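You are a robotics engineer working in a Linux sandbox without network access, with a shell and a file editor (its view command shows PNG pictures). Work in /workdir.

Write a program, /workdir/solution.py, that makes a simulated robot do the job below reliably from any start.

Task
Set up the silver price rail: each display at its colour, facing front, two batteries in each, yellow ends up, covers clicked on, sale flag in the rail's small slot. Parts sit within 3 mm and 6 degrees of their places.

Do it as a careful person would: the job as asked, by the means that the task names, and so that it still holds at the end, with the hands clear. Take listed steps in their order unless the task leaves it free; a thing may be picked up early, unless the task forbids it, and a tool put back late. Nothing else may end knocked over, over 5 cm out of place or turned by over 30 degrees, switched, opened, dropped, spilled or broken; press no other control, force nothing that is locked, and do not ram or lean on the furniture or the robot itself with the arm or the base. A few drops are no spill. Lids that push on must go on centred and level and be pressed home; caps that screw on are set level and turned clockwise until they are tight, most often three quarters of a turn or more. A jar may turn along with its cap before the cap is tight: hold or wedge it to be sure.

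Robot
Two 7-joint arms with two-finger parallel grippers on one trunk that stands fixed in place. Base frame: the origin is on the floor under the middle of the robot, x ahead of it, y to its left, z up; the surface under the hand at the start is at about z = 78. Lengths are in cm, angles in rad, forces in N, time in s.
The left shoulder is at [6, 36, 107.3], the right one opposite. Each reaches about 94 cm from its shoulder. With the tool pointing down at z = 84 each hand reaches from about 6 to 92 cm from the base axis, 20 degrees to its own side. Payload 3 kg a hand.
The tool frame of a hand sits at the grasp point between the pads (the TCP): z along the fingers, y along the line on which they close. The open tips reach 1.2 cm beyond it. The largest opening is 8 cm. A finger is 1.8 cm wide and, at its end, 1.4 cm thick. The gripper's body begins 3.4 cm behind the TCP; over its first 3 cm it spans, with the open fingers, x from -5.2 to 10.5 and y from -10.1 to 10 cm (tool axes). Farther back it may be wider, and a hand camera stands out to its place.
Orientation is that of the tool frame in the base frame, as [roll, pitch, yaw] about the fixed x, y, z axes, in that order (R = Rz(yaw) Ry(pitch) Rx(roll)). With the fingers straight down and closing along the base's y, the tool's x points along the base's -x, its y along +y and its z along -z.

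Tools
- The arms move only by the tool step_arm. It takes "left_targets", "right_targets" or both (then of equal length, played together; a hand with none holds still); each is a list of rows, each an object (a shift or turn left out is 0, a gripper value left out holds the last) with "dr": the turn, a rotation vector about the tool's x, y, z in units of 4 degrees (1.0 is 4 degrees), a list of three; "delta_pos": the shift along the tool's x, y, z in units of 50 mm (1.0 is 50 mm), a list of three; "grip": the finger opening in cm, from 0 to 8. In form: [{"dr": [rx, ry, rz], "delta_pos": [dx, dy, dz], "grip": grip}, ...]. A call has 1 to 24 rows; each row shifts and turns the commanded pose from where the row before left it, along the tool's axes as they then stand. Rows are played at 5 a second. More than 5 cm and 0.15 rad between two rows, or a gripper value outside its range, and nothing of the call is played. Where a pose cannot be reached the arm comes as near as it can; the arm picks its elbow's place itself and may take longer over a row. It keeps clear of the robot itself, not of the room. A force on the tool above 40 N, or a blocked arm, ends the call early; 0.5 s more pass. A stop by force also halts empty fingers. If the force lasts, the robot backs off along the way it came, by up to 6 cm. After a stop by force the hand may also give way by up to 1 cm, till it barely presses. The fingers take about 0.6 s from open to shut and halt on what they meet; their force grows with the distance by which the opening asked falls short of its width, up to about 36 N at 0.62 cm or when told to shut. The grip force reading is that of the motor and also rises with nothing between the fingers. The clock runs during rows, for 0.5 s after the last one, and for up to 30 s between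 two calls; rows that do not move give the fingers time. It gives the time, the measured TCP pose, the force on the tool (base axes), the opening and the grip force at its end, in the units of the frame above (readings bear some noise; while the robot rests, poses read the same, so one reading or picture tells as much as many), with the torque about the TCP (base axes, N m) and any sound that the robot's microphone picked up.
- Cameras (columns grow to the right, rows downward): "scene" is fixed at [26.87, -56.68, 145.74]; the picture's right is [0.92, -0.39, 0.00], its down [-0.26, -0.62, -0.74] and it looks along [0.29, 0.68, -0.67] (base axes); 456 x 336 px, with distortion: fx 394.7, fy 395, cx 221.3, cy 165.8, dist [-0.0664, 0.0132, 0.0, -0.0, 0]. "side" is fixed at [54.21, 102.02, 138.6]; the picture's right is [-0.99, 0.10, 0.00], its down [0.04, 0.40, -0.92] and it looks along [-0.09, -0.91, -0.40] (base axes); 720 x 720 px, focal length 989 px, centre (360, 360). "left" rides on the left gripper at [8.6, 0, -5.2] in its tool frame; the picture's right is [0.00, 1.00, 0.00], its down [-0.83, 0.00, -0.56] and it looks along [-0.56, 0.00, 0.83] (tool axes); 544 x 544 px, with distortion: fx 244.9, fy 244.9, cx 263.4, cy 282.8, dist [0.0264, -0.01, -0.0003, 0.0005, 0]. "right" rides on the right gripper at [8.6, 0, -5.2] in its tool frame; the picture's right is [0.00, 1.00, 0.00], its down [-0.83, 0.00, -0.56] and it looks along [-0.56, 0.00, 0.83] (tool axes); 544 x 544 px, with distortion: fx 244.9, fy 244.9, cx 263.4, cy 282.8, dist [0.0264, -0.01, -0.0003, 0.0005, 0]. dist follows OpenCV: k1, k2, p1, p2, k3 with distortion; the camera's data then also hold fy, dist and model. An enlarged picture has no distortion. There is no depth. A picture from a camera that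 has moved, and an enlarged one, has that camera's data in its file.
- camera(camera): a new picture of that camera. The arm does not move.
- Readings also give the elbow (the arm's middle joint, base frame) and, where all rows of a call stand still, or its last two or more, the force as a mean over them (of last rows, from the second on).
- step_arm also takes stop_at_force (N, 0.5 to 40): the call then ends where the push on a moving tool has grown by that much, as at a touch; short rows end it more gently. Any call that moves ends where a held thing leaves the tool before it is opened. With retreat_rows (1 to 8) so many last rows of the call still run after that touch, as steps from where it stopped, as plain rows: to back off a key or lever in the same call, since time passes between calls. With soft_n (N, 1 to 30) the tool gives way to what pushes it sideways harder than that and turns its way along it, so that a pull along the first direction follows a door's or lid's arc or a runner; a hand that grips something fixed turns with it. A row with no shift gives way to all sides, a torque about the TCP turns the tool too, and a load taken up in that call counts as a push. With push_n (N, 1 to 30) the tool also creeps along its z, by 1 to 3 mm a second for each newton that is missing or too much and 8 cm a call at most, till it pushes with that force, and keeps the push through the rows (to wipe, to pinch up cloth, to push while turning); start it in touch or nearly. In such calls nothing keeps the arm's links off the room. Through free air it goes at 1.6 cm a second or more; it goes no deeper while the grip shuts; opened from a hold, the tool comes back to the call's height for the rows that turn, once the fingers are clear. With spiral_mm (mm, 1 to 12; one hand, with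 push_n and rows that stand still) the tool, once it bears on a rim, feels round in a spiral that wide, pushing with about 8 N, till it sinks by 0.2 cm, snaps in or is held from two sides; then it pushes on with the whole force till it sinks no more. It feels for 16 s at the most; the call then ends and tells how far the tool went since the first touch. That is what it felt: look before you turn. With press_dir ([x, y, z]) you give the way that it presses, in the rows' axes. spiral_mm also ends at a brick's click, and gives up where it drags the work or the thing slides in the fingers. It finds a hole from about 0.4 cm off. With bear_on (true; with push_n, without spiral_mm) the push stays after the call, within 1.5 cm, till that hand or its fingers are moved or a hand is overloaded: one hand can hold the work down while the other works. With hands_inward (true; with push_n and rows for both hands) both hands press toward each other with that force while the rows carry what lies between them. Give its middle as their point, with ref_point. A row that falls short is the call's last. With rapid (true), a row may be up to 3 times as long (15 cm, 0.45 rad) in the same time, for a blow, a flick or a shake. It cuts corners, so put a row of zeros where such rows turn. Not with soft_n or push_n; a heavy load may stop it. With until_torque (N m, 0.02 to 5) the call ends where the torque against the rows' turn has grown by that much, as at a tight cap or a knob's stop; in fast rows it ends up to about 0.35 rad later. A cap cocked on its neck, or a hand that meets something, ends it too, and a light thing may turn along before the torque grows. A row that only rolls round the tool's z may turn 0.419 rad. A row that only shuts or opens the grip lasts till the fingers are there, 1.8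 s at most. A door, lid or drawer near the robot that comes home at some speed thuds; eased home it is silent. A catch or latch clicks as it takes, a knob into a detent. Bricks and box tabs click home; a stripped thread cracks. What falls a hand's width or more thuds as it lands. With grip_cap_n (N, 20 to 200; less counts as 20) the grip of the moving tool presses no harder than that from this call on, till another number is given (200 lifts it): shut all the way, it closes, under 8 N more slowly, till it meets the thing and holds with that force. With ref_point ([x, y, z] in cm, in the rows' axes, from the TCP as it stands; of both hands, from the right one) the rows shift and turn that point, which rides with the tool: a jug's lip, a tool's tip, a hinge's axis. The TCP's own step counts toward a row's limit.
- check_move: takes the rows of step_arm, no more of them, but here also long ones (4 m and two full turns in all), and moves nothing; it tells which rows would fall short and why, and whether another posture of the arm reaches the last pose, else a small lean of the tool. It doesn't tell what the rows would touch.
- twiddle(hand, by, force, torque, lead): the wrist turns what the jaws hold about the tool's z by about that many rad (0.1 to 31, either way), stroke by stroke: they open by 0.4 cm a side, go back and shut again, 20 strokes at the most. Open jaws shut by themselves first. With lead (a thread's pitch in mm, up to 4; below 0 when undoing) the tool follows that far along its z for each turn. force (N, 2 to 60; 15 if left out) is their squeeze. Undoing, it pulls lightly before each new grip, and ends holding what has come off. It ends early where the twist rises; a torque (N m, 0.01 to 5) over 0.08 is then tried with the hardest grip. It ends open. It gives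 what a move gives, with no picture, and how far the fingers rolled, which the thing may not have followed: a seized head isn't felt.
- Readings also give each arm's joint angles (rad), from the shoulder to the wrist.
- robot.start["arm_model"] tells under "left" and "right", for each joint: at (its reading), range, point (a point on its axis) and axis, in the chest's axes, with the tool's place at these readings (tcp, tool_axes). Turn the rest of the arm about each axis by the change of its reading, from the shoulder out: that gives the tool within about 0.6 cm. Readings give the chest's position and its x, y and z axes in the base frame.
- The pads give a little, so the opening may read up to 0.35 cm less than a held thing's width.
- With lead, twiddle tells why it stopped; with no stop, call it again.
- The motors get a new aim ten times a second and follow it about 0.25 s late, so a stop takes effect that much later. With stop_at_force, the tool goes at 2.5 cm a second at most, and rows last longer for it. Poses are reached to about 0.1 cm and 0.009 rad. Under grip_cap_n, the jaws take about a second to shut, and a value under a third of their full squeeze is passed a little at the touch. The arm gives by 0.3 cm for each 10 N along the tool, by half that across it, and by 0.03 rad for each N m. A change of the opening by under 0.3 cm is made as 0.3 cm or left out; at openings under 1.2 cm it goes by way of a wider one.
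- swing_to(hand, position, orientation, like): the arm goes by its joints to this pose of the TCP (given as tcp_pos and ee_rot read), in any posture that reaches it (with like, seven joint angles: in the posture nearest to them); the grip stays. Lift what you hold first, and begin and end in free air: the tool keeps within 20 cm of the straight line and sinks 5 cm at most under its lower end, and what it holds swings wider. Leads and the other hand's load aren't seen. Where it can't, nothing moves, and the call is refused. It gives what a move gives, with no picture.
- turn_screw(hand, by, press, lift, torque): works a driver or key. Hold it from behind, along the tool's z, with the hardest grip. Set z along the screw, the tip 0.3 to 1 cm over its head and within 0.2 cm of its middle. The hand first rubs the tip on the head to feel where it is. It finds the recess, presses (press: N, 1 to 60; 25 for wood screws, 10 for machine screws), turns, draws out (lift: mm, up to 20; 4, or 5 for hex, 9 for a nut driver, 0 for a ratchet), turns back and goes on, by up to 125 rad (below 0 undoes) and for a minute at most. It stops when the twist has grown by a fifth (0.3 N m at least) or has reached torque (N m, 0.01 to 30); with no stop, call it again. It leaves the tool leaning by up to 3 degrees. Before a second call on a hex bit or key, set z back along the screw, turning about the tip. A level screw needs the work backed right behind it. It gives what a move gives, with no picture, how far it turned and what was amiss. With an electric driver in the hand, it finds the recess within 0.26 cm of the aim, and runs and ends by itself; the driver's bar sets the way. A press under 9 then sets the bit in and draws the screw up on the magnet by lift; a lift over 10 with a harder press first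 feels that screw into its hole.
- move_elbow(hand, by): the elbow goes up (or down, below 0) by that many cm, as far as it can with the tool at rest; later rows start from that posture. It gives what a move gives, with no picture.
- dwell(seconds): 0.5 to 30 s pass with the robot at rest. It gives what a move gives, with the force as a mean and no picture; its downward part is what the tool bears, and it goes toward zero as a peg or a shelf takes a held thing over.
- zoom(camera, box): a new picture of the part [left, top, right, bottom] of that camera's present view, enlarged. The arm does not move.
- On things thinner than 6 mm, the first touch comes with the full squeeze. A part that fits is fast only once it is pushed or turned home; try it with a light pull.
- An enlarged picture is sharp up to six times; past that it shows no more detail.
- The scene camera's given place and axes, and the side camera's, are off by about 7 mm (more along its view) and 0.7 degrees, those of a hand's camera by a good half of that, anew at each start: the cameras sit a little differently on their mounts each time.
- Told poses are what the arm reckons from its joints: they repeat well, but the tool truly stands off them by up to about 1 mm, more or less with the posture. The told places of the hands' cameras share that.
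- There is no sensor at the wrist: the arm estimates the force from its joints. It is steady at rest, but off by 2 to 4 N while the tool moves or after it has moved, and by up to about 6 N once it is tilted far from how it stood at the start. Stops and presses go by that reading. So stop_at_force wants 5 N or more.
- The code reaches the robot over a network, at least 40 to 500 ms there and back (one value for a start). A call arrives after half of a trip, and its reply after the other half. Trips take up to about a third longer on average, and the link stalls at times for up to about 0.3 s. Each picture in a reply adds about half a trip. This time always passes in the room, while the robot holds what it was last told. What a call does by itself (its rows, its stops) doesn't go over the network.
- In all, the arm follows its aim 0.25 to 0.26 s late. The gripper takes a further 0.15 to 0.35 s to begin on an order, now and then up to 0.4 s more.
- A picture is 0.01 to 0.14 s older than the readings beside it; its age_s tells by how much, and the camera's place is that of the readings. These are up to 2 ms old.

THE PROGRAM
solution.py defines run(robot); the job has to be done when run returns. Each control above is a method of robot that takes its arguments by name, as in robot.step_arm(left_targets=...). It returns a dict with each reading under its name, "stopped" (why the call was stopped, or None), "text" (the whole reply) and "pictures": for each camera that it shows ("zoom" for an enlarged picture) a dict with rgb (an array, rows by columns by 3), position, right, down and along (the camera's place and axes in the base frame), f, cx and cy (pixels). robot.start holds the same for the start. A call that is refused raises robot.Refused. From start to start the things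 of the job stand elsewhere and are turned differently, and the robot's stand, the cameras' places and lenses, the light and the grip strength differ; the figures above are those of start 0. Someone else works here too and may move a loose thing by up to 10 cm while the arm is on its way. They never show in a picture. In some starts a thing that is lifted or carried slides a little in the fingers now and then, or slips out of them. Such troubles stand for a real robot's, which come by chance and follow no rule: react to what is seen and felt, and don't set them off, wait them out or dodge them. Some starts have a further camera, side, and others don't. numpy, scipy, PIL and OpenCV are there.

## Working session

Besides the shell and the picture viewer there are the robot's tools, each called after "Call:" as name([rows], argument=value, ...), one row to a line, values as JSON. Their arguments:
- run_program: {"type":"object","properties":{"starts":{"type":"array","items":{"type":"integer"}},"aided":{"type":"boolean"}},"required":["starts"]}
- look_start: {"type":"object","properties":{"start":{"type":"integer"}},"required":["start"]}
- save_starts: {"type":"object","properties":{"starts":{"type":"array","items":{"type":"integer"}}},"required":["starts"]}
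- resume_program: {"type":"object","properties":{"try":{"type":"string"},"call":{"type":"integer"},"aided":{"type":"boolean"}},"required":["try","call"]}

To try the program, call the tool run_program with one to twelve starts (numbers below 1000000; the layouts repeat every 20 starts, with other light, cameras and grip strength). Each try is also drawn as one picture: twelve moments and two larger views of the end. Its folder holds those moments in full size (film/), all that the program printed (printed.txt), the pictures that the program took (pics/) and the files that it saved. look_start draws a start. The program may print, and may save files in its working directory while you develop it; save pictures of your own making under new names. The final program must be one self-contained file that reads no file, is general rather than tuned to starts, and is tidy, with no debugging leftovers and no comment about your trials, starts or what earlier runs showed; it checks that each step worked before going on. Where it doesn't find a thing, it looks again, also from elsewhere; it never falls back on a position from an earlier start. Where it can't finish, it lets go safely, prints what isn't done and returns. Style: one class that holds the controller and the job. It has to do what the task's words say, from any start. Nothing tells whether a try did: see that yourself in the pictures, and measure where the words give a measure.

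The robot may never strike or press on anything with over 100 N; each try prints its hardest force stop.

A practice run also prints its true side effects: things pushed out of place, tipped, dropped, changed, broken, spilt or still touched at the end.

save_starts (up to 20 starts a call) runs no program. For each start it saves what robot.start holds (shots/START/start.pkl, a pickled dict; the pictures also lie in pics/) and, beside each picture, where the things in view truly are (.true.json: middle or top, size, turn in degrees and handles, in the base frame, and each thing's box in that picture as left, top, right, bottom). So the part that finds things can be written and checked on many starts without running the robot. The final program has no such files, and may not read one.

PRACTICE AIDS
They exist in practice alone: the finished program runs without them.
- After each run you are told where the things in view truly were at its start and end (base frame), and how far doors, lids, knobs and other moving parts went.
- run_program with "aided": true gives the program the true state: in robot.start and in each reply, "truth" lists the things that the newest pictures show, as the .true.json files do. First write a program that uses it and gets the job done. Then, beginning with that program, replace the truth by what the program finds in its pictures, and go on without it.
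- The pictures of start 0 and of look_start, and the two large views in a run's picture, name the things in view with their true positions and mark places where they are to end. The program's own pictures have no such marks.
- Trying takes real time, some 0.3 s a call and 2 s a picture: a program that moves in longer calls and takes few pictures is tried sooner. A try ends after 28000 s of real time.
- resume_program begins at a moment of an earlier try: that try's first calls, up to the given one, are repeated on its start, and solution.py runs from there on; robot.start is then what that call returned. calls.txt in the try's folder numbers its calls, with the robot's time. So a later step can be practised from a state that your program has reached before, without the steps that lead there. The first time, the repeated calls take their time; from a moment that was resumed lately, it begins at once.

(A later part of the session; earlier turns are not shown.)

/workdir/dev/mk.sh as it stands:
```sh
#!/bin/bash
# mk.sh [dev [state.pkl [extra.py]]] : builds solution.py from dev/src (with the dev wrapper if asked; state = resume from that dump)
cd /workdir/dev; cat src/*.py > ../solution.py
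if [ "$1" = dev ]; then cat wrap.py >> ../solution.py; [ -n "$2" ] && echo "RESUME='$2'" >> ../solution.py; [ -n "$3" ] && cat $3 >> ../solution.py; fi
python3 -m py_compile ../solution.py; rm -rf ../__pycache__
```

```bash
cd /workdir; sed -n 1,290p dev/src/d_job.py
```

```text
    # ---- finding things

    def nearest_hand(self, point):
        return min(SIDES, key=lambda hand: norm(point - SHOULDERS[hand]) - 10 * (hand == self.hand))

    def rail_views(self):
        """Wide pictures of the table, one after the other, from ever new places."""
        yield from [self.make_view(hand, self.robot.start["pictures"][hand]) for hand in SIDES]
        for x, y in product((60, 45, 72), (5, 25, -18)):
            self.use(self.nearest_hand(np.array([x, y, TABLE_HEIGHT])))
            yield self.look_from(np.array([x, y, TABLE_HEIGHT]), 0, 0, 40)

    def survey(self):
        """Finds the rail and the board, calibrates the cameras on them and returns the pictures."""
        for view in self.rail_views():
            self.things = []
            if not self.discover(RAIL, None, [view], np.array([60, 3, TABLE_HEIGHT + 1.4]), (26, 38, 1.2)):
                continue
            middle, views = apply(self.things.pop().pose, (-6, -4, 0)), []
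            for hand, side in SIDES.items():
                self.use(hand)
                views += [self.look_from(middle + (x, y * side, 0), yaw, pitch, distance)
                          for (x, y), yaw, pitch, distance in SURVEY]
            for shape, hue, depth in ((RAIL, None, 1.5), (BOARD, BLUE, 2.9)):
                any(self.discover(shape, hue, [one], middle - Z * depth, (18, 18, 0.8)) for one in views[::len(SURVEY)])
            if len(self.things) == 2 and self.calibrate(self.things, views):
                self.rail, self.board = self.things
                return views
        raise RuntimeError("the rail and its parts board were not found")

    def mark_hues(self, views):
        """The hues of the colour marks in front of the rail's pockets."""
        hues = []
        for y in POCKETS:
            points, sightings = apply(self.rail.pose, (-1.85, y, 1.5) + spaced(7, 0.5) * Y), []
            for view in views:
                camera = self.camera(view)
                pixels = self.project(camera, view.lens, points)[0].round().astype(int)
                inside = ((pixels >= 0) & (pixels < view.gap.shape[::-1])).all(1)
                hue, saturation, _ = view.hsv
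                sightings += [hue[row, column] for column, row in pixels[inside] if saturation[row, column] > 0.4]
            angles = np.exp(1j * np.radians(sightings))
            hues.append(sightings[np.argmin(abs(angles[:, None] - angles).sum(1))])
        return hues

    def collect(self, shape, hue, wanted, views):
        """Finds the parts of one kind, with more pictures for those that the views don't show."""
        found = self.discover(shape, hue, views, apply(self.board.pose, (0, 0, -0.7)), (15, 28, 1.0), wanted)
        while len(found) < wanted:
            found.append(new_thing(shape, hue))
            if not self.search(found[-1], self.board_spots()):
                raise RuntimeError(f"a {shape.name} was not found")
            self.things.append(found[-1])
        return found

    def board_spots(self):
        """Places on the board, each with the sides that it is to be looked at from."""
        return [(apply(self.board.pose, (-3, y, 0)), sides) for sides in SIGHTS for y in (-16, 0, 16)]

    def inspect(self, thing, pose):
        """Looks closely at where a thing may be, and takes its pose from these pictures if they show it."""
        size = thing.shape.size
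        views = [self.look_from(place(pose), yaw, pitch, 19, (pose, size + 1.5)) for yaw, pitch in CLOSE_UPS]
        poses = self.candidates(thing, views, self.strewn(thing, place(pose), 1.5), 6)
        score = self.scorer(thing, views)
        alike = QUARTER_TURNS[norm(abs(QUARTER_TURNS[:, :3, :3]) @ size - size, axis=1) < 0.5]
        poses = [self.climb(score, turned, np.repeat((0.15, 0.03), 3)) for best in poses[:1] for turned in best @ alike]
        ratings = [score(pose[None], blur=0.06)[0] for pose in poses]
        if thing.shape is COVER:  # only its open side tells which way up it is
            ratings = [rating - 0.12 * self.unevenness(thing, pose, views) for rating, pose in zip(ratings, poses)]
        doubtful = thing.shape is COVER or self.margin(pose) < 0  # without colour, or among the clutter on the table
        return bool(poses) and self.confirm(thing, poses[np.argmax(ratings)], views, 0.72 if doubtful else 0.65)

    def follow_neighbours(self, thing, views):
        """Notes where the loose parts next to a thing have been pushed."""
        for part in self.things:
            near = gap_between([self.box(part)], [self.box(thing)]) < 4
            if near and loose(part) and part is not thing and part is not self.held:
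                poses = self.candidates(part, views, self.strewn(part, place(part.pose), 5), 3)
                ratings = self.scorer(part, views)(np.array([part.pose] + poses), blur=0.1)
                if poses and ratings[1] > max(0.62, ratings[0] + 0.1):
                    self.confirm(part, poses[0], views)

    def search(self, thing, spots):
        """Looks for a thing round each of the spots in turn."""
        for middle, sides in spots:
            if not self.held:
                self.use(self.nearest_hand(middle))
            views = [self.look_from(middle, yaw, pitch, 30) for yaw, pitch in sides]
            poses = self.candidates(thing, views, self.strewn(thing, middle, 14), 8)
            likely = poses and self.scorer(thing, views)(poses[0][None], blur=0.1)[0] > 0.55
            if likely and self.inspect(thing, poses[0]):
                self.follow_neighbours(thing, views)
                return True
        return False

    def find_again(self, thing):
        """Searches for a thing that has been moved or has fallen, first round its last place."""
        middle = np.r_[place(thing.pose)[:2], place(self.board.pose)[2]]
        return self.search(thing, [(middle, sides) for sides in SIGHTS[:2]] + self.board_spots())

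    # ---- planning

    def clearance(self, tool, opening, part):
        """How far the hand would be from every thing but the part; the fingertips may just touch the board."""
        ground = self.solids(self.board) + [self.table()]
        boxes = [(raised(pose, -0.4), size) for pose, size in ground]
        boxes += [box for thing in self.things if thing is not part and thing is not self.board
                  for box in self.solids(thing)]
        return gap_between(hand_boxes(tool, opening), boxes)

    def headroom(self, tool, part):
        """How far above a pose the hand has to stay to let go of the part freely."""
        lifts = np.arange(0, 2.5, 0.1)
        free = self.clearance(frame(np.outer(lifts, Z)) @ tool, part.width + 1, part) > 0.15
        return lifts[free.argmax()] if free.any() else np.inf

    @staticmethod
    def goal(part):
        """Where a part is to end, upright, with its host as last measured."""
        return raised(levelled(part.host.pose @ part.seat), part.shape.size[2] / 2 - part.shape.entry)

    @staticmethod
    def grasp_pose(part, hold):
        """The tool at its place on the part; straight down where it would lean only a little."""
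        tool = part.pose @ hold["tool"]
        return tool_pose(place(tool), tool_yaw(tool)) if tool[2, 2] < -0.995 else tool

    def meeting(self, left, right):
        """Where a part is passed on: over the board, with the hands in these holds slanting evenly toward it."""
        across = unit(right[..., :3, 2] - left[..., :3, 2] + 0.001 * left[..., :3, 1])
        ahead = unit(np.cross(left[..., :3, 2] + right[..., :3, 2] + 0.3 * left[..., :3, 0], across))
        pose = frame(place(self.board.pose) + 24 * Z + 0 * across)
        pose[..., :3, :3] = np.stack([ahead, across, np.cross(ahead, across)], -2)
        return pose

    def passing_costs(self, left, right):
        """How hard it is for the two hands to take these holds on one part at the same time."""
        gap = gap_between(*(hand_boxes(hold["tool"], hold["width"] + 1.2) for hold in (left, right)))
        pose = self.meeting(left["tool"], right["tool"])
        cost = strain("left", pose @ left["tool"]) + strain("right", pose @ right["tool"])
        return np.where(gap > 0.3, cost + 2 * ramp(gap, 1.0, 0.3), np.inf)

    def seating_costs(self, part, hand):
        """How hard it is to seat a part, for each of its turns and holds."""
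        shape = part.shape
        tools = raised(self.goal(part), max(0.2, shape.entry - 1.8)) @ shape.turns[:, None] @ shape.holds["tool"]
        free = (self.clearance(tools, shape.holds["width"] + 1, part) > 0.15) & (tools[..., 2, 2] < -0.99)
        return np.where(free, strain(hand, tools), np.inf)

    def choose(self, part, taking_costs):
        """The next hold, from which the part gets seated with the fewest hand-overs and the least strain."""
        holds = part.shape.holds
        seating = {hand: self.seating_costs(part, hand) for hand in SIDES}
        to_go = {hand: seating[hand].min(0) + holds["cost"] for hand in SIDES}
        for passes in range(4):
            if passes == 1:
                passing = self.passing_costs(holds[:, None], holds)
            if passes:
                to_go = {"left": (passing + to_go["right"]).min(1) + holds["cost"],
                         "right": (passing.T + to_go["left"]).min(1) + holds["cost"]}
            cost, hand, index = min((cost, hand, index) for hand, costs in taking_costs.items()
                                    for index, cost in enumerate(costs + part.misses + to_go[hand]))
            if cost < np.inf:
                return SimpleNamespace(part=part, hand=hand, index=index, hold=holds[index], passes=passes,
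                                       turn=part.shape.turns[seating[hand][:, index].argmin()])
        return None

    def rolled(self, pose):
        """The pose of a round part, turned about its axis till its y is level: along the rail if it stands."""
        side = np.cross(Z, pose[:3, 2]) if abs(pose[2, 2]) < 0.99 else self.rail.pose[:3, 1]
        return pose @ frame(turn=Z * np.arctan2(-side @ pose[:3, 0], side @ pose[:3, 1]))

    def plan(self, part):
        """How to pick a part up from where it is, or None if the hands can't get at it."""
        if part.shape is BATTERY:
            part.pose = self.rolled(part.pose)
        holds = part.shape.holds
        tools = np.array([self.grasp_pose(part, hold) for hold in holds])
        narrow, wide = (self.clearance(tools, holds["width"] + play, part) > 0.15 for play in (1, 2))
        costs = np.where(narrow & (tools[:, 2, 2] < -0.65), 0.5 * ~wide + 10 * (1 + tools[:, 2, 2]), np.inf)
        plan = self.choose(part, {hand: costs + strain(hand, tools) + (hand != self.hand) for hand in SIDES})
        if plan:
            roomy = self.clearance(self.grasp_pose(part, plan.hold), plan.hold["width"] + 2, part) > 0.15
            plan.opening = plan.hold["width"] + 1 + roomy
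        return plan

    def pushes(self, part):
        """Ways to push a part: the point pushed, the part's motions step by step, and a cost for each step."""
        middle, length = place(part.pose), unit(part.pose[:3, part.shape.size.argmax()] * (X + Y))
        foot = np.r_[middle[:2], self.ground(middle[None], self.solids(self.board))[0] + 0.55]
        steps, angles = np.arange(0, 30, 0.7), np.arange(0, 1.5, 0.1)
        for way in (*spokes(4, np.arctan2(length[1], length[0]) * 2 / np.pi), *spokes(4) @ self.rail.pose[:3, :3].T):
            yield foot, frame(np.outer(steps, way)), 2 + 0.15 * steps
        for end, sense in product(np.outer((-1, 1), length) * part.shape.size.max(), (-Z, Z)):
            pivot = middle - 0.2 * end
            yield foot + 0.38 * end, frame(pivot, np.outer(angles, sense)) @ frame(-pivot), angles

    def crowding(self, part, motions):
        """How little room there is to take a part after each of these motions; infinite once its way is barred."""
        poses, sole = motions @ part.pose, corners(*self.box(part))[:, 2].min()
        blocks = [box for box in self.obstacles(but=part) if corners(*box)[:, 2].max() > sole + 1.1]
        room = gap_between(self.solids(part, poses), blocks)
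        margin = self.margin(poses)
        passable = np.minimum.accumulate((room > min(room[0], 0) - 0.5) & (margin > np.clip(margin[0] - 0.3, 0, 1.2)))
        holds = part.shape.holds[(part.pose @ part.shape.holds["tool"])[:, 2, 2] < -0.8]
        room = gap_between(hand_boxes(poses[:, None] @ holds["tool"], holds["width"] + 1), blocks).max(1, initial=-3)
        return np.where(passable, 9 * (room < 0.2) - 2 * np.clip(room, -3, 1), np.inf)

    def beside(self, part, point, way):
        """Poses of the shut fingers, upright or leaning, from which they push on a point of a part; and their costs."""
        spots = np.array(list(product(np.arange(1.5, 8, 0.3), (0, -0.6, 0.6))))
        yaws = heading(self.rail.pose) + np.arange(8) * np.pi / 4
        turns = np.array([backed(tool_pose(Z * abs(pitch), yaw) @ frame(turn=Y * pitch), FINGERTIP)
                          for yaw, pitch in product(yaws, (0, -0.3, 0.3, -0.45, 0.45))])
        tools = frame(point - spots @ [way, np.cross(Z, way)])[:, None] @ turns
        near = abs(gap_between(hand_boxes(tools, 0), self.solids(part)) - 0.4) < 0.16
        return tools[near], (2 * abs(spots[:, 1:]) + 20 * (1 + turns[:, 2, 2]))[near]

    def plan_shove(self, part):
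        """How the shut fingers push a fallen part to where it can be taken, best away from the rail."""
        best = SimpleNamespace(part=part, cost=np.inf)
        topples = abs(part.pose[2, :3]) @ part.shape.size > 0.8 * part.shape.size.max()
        for point, motions, costs in self.pushes(part):
            way = unit(apply(motions[1], point) - point)
            tools, tool_costs = self.beside(part, point, way)
            paths = frame(np.einsum("sij,tj->sti", motions[:, :3], tools[:, :, 3]) - place(tools)) @ tools
            free = np.minimum.accumulate(self.clearance(paths, 0, part) > 0.15)
            tried = [ramp(way @ shove.way, 0.3, 0.9) for shove in part.shoves if norm(point - shove.point) < 2]
            costs = (costs + self.crowding(part, motions))[:, None] + tool_costs
            costs += 10 * (sum(tried) + topples) + 3 * max(0, way @ self.rail.pose[:3, 0])
            for hand in SIDES:
                totals = np.where(free, costs + strain(hand, tools), np.inf)[4:]
                if totals.min(initial=np.inf) < best.cost:
                    last, index = np.unravel_index(totals.argmin(), totals.shape)
                    best = SimpleNamespace(part=part, cost=totals.min(), hand=hand, path=paths[:last + 5, index],
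                                           point=point, way=way)
        return best

    # ---- handling

    @staticmethod
    def box(thing):
        return thing.pose, thing.shape.size

    def holding(self):
        """Tells whether the part is still between the fingers."""
        if self.held and self.opening < 0.55 * self.held.width:
            self.held = None
        return self.held is not None

    def grasp(self, part, hold):
        """Closes in on a part that lies ahead of the open fingers, and shuts them on it."""
        opening = self.opening
        spread = STANDING if part.pose[2, 2] > 0.99 else LOOSE
        far = self.look(self.box(part))
        if not self.locate(part, [far], spread):
            return False
        tool = self.grasp_pose(part, hold)
        self.move(backed(tool, FINGERTIP + 0.6 - apply(inv(tool), corners(*self.box(part)))[:, 2].min()))
        near = self.look(self.box(part))
        if not (self.locate(part, [near], spread) or self.locate(part, [far, near], spread)):
            return False
        tool = self.grasp_pose(part, hold)
        if not self.feel(tool) and apply(inv(self.tool), place(tool))[2] > 0.35:
            return False
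        self.grip(0)
        if abs(self.opening - hold["width"]) > 0.35:
            self.grip(opening)
            return False
        return True

    def take(self, part):
        """Notes that the working hand now holds a part."""
        self.held, part.in_tool, part.width = part, inv(self.tool) @ part.pose, self.opening

    def pick(self, part, plan):
        """Takes the part and draws it out of its place."""
        self.use(plan.hand)
        self.travel(self.grasp_pose(part, plan.hold), grip=plan.opening)
        if not self.grasp(part, plan.hold):
            return False
        part.origin = part.pose
        self.take(part)
        self.rise()
        return self.holding()

    def shove(self, part, plan):
        """Pushes a fallen part that the fingers can't get round into the open, once it has been seen from close by."""
        if plan.cost < np.inf and part.tries > 1:
```

```bash
cd /workdir; sed -n 290,540p dev/src/d_job.py
```

```text
        if plan.cost < np.inf and part.tries > 1:
            part.shoves.append(plan)
            first, *stops = plan.path[np.linspace(0, len(plan.path) - 1, 5).astype(int)]
            self.use(plan.hand)
            self.travel(first, grip=0)
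            self.feel(backed(first, 3))
            free = self.feel(first)
            for tool in stops:
                free = free and self.move(tool, stride=0.5, stop_at_force=11)
            self.set_pose(part, frame(place(self.tool) - place(first)) @ part.pose)
            self.rise()

    def hand_over(self, part):
        """Passes the held part to the other hand; returns that hand's plan, or None if it went wrong."""
        giver, taker = self.hand, OTHER[self.hand]
        self.locate(part, [self.look(self.box(part))], LOOSE, least=0.68)
        holds = {giver: {"tool": inv(part.in_tool), "width": part.width}, taker: part.shape.holds}
        plan = self.choose(part, {taker: self.passing_costs(holds["left"], holds["right"])})
        if not plan:
            return None
        holds[taker] = plan.hold
        self.travel(self.meeting(holds["left"]["tool"], holds["right"]["tool"]) @ inv(part.in_tool))
        if not self.holding():
            return None
        self.hand, self.held = taker, None
        self.move(backed(part.pose @ plan.hold["tool"], 20), grip=plan.hold["width"] + 1.2)
        self.move(backed(part.pose @ plan.hold["tool"], 7))
        keeper = taker if self.grasp(part, plan.hold) else giver
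        self.hand = OTHER[keeper]
        self.grip(holds[self.hand]["width"] + 1.2)
        self.move(backed(self.tool, 14), stride=2)
        self.use(keeper)
        self.take(part)
        return plan if keeper == taker and self.holding() else None

    def look_at_seat(self, part):
        """An enlarged picture of a part and of the stretch of its host that shows where its seat is."""
        size = (5.0, 14.0, 0.0) if part.host is self.rail else (2.2, 8.4, 3.0)
        middle = place(part.seat) if part.host is self.rail else Z * 2
        return self.look(self.box(part), (part.host.pose @ frame(middle), np.array(size)))

    def measure_load(self, view):
        """Measures how the part sits in the fingers, where it may have slid."""
        return any(self.locate(self.held, [view], scale * np.array(HELD), self.tool[:3, :3], least)
                   for scale, least in ((1, 0.62), (2.5, 0.62), (1, 0.5)))

    def carry(self, part):
        """Brings the held part beside and above its seat and measures both; returns that picture."""
        for _ in range(3):
            tool = self.goal(part) @ inv(part.in_tool)
            aside = 3.0 * np.sign(tool[:2, 1] @ (SHOULDERS[self.hand] - place(tool))[:2])
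            self.travel(tool @ frame(Y * aside))
            if not self.holding():
                return None
            view, last = self.look_at_seat(part), part.host.pose
            self.measure_load(view)
            if self.locate(part.host, [view], STANDING) and norm(offset(last, part.host.pose)[:2]) < 0.6:
                return view
            if not self.find_again(self.rail):
                return None
        return None

    def line_up(self, part, shift, first_view, heights):
        """Lowers the held part to just above its seat, correcting by what each picture shows."""
        sole = corners(frame(-Z * part.shape.size[2] / 2), part.shape.size * (X + Y))
        aside = frame(self.tool[:3, :2] @ shift)
        for height in heights:
            self.feel(raised(aside @ self.goal(part), part.shape.entry + height) @ inv(part.in_tool))
            if not self.holding():
                return False
            view = self.look_at_seat(part)
            measured = self.measure_load(view)
            self.locate(part.host, [first_view, view], MEASURED)
            miss = apply(part.pose, sole) - apply(aside @ self.goal(part), sole)
            if measured and height < 0.5 and abs(miss[:, :2]).max() < 0.06:
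                break
        return True

    def standoff(self, part):
        """How high a part stands over its seat; infinite if it is not in line with the seat."""
        ends = np.outer((-0.5, 0.5), Z * part.shape.size[2])
        foot, top = apply(part.pose, ends) - apply(self.goal(part), ends)
        upright = norm((top - foot)[:2]) < 0.12 * part.shape.size[2] and abs(top[2] - foot[2]) < 0.5
        return foot[2] if upright and norm(foot[:2]) < 0.55 and foot[2] > -0.6 else np.inf

    def insert(self, part):
        """Sets the held part into its seat, as deep as the fingers allow."""
        first_view = self.carry(part)
        if first_view is None:
            return False
        above = raised(self.goal(part), part.shape.entry + 2.0) @ inv(part.in_tool)
        self.travel(above)
        self.move(above, stop_at_force=15)
        for attempt, shift in enumerate(OFFERS):
            if not self.line_up(part, shift, first_view, (0.4, 0.4, 0.4) if attempt else (1.3, 0.4, 0.4, 0.4)):
                return False
            short = self.headroom(self.goal(part) @ inv(part.in_tool), part)
            short = short if 0.2 < short < np.inf else -0.15
            self.feel(raised(self.tool, place(self.goal(part))[2] + short - place(part.pose)[2]))
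            if not self.holding():
                return False
            self.measure_load(self.look(self.box(part)))
            if self.standoff(part) < max(short, 0) + 0.38:
                return True
            depth = place(self.goal(part))[2] + part.shape.entry - place(part.pose)[2]
            self.move(raised(self.tool, max(0.5, depth + 0.4)))
        return False

    def press(self, part):
        """Presses on a part, harder step by step, till it clicks or the force is reached; then eases off."""
        limit = 36 if part.shape is COVER else 10
        for depth in (0.5, *[0.25] * 11):
            pushed = self.move(raised(self.tool, -depth), stride=0.2)
            part.clicked = any(sound in str(self.reply.get("heard")) for sound in ("snap", "click"))
            force = self.reply[self.hand + "_ft_force"][2]
            if part.clicked or force > limit or not pushed:
                break
        self.move(raised(self.tool, max(0.0, force / 20)))

    def push_home(self, part):
        """Presses a part that is in its seat, but not home, with the shut fingers."""
        touch = tool_pose(np.r_[place(part.pose)[:2], self.top(part) + FINGERTIP], tool_yaw(self.tool))
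        self.travel(touch, grip=0)
        self.feel(raised(touch, -0.2))
        self.press(part)
        self.rise()

    def let_go(self):
        part, self.held = self.held, None
        self.grip(part.width + 1.0)
        self.rise()

    def put_down(self):
        """Sets the held part down where it came from."""
        tool = self.held.origin @ inv(self.held.in_tool)
        if tool[2, 2] > -0.65:
            tool = tool_pose(place(self.held.origin))
        self.travel(tool)
        self.feel(tool)
        if self.holding():
            self.let_go()

    def transfer(self, part, plan):
        """Takes a part to its seat, or else back to where it was."""
        first_hold = plan.index
        plan = plan if self.pick(part, plan) else None
        while plan and plan.passes:
            plan = self.hand_over(part)
        if plan:
            part.seat = part.seat @ plan.turn
        else:
            part.misses[first_hold] += 1
        if plan and self.insert(part):
            if part.shape is COVER:
                self.press(part)
            self.let_go()
        elif self.holding():
            self.put_down()
        self.rise()

    def seen_in_seat(self, part):
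        """Looks for a part in its seat if it was last over it."""
        if self.standoff(part) == np.inf:
            return False
        self.set_pose(part, self.goal(part))
        return self.locate(part, [self.look_at_seat(part)], (0.2, 0.2, 0.4, 0.03, 0.03, 0.03))

    def check(self, part):
        """Looks where a part has got to, and presses it home if it is in its seat."""
        for pushes in range(3):
            if not (self.seen_in_seat(part) or part.clicked or self.find_again(part)):
                raise RuntimeError(f"a {part.shape.name} was lost")
            latched = part.shape is not COVER or part.clicked or pushes == 2
            part.fitted = latched and self.standoff(part) < 0.3
            if part.fitted or pushes == 2 or self.standoff(part) > part.shape.entry - 0.4:
                break
            self.push_home(part)

    # ---- the job

    def take_stock(self):
        """Finds all parts and gives each its seat; returns them in the stages of the job."""
        views = self.survey()
        hues = self.mark_hues(views)
        views = [views[index] for index in (0, 5, 1, 6)]
        displays = [self.collect(DISPLAY, hue, 1, views)[0] for hue in hues]
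        flags = self.collect(FLAG, RED, 1, views)
        batteries = self.collect(BATTERY, YELLOW, 6, views)
        covers = self.collect(COVER, None, 3, views)
        for parts in (batteries, covers):
            parts.sort(key=lambda part: apply(inv(self.rail.pose), place(part.pose)) @ (-0.1, 1, 0))
        seats = [(self.rail, (0, y, 1.5)) for y in POCKETS]
        seats += [(display, (0, y, 3.4)) for display in displays for y in BORES]
        seats += [(display, (0, 0, 4.4)) for display in displays] + [(self.rail, (0, SLOT, 1.5))]
        for part, (host, mouth) in zip(displays + batteries + covers + flags, seats):
            part.host, part.seat = host, frame(mouth)
        return displays, batteries, covers, flags

    def ready(self, part):
        """Tells whether a part waits to be fitted, with its host and all that goes under it at home."""
        under = [other for other in self.things
                 if other.host is part.host and place(other.seat)[2] < place(part.seat)[2]]
        return loose(part) and not any(map(loose, [part.host] + under))

    def next_step(self, stages):
        """What to do next and how: stage by stage, the easiest part first. A hemmed-in part waits for more room."""
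        shoves = []
        for parts in stages:
            ready = list(filter(self.ready, parts))
            if plans := list(filter(None, map(self.plan, ready))):
                return self.transfer, min(plans, key=lambda plan: 100 * plan.passes + plan.hold["cost"])
            shoves += map(self.plan_shove, ready)
            if any(plan.cost < PROMISING for plan in shoves):
                break
        return self.shove, min(shoves, key=lambda plan: (plan.cost, plan.part.tries))

    def attempt(self, action, plan):
        """Tries once to bring a part home, or nearer to that."""
        part = plan.part
        if part.tries == TRIES:
            raise RuntimeError(f"a {part.shape.name} could not be brought home")
        part.tries += 1
        action(part, plan)
        self.check(part)

    def work(self):
        try:
            stages = self.take_stock()
            while any(map(loose, self.things)):
                self.attempt(*self.next_step(stages))
            print("The price rail is set up.")
        except Exception as error:
            waiting = [thing.shape.name for thing in self.things if loose(thing)]
            print(f"Stopped: {error}. Not fitted: {', '.join(waiting) or 'all parts'}.")
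            if self.holding():
                self.put_down()
        for hand in SIDES:
            self.park(hand)


def run(robot):
    RailSetter(robot).work()
```

```bash
cd /workdir; dev/mk.sh; diff <(cat dev/src/*.py) solution.py && echo clean; grep -n "truth\|open(\|pickle\|RESUME" solution.py; awk 'length>120' solution.py | wc -l; python3 -m pyflakes solution.py 2>&1 | head; cp solution.py dev/solution_v7_clean.py; echo "060: clean v7, unaided, 300-311" >> dev/runs.txt; df -h /workdir | tail -1
```

```text
clean
0
python3.13: No module named pyflakes
/dev/vda        252G  8.7G   73G  11% /
```

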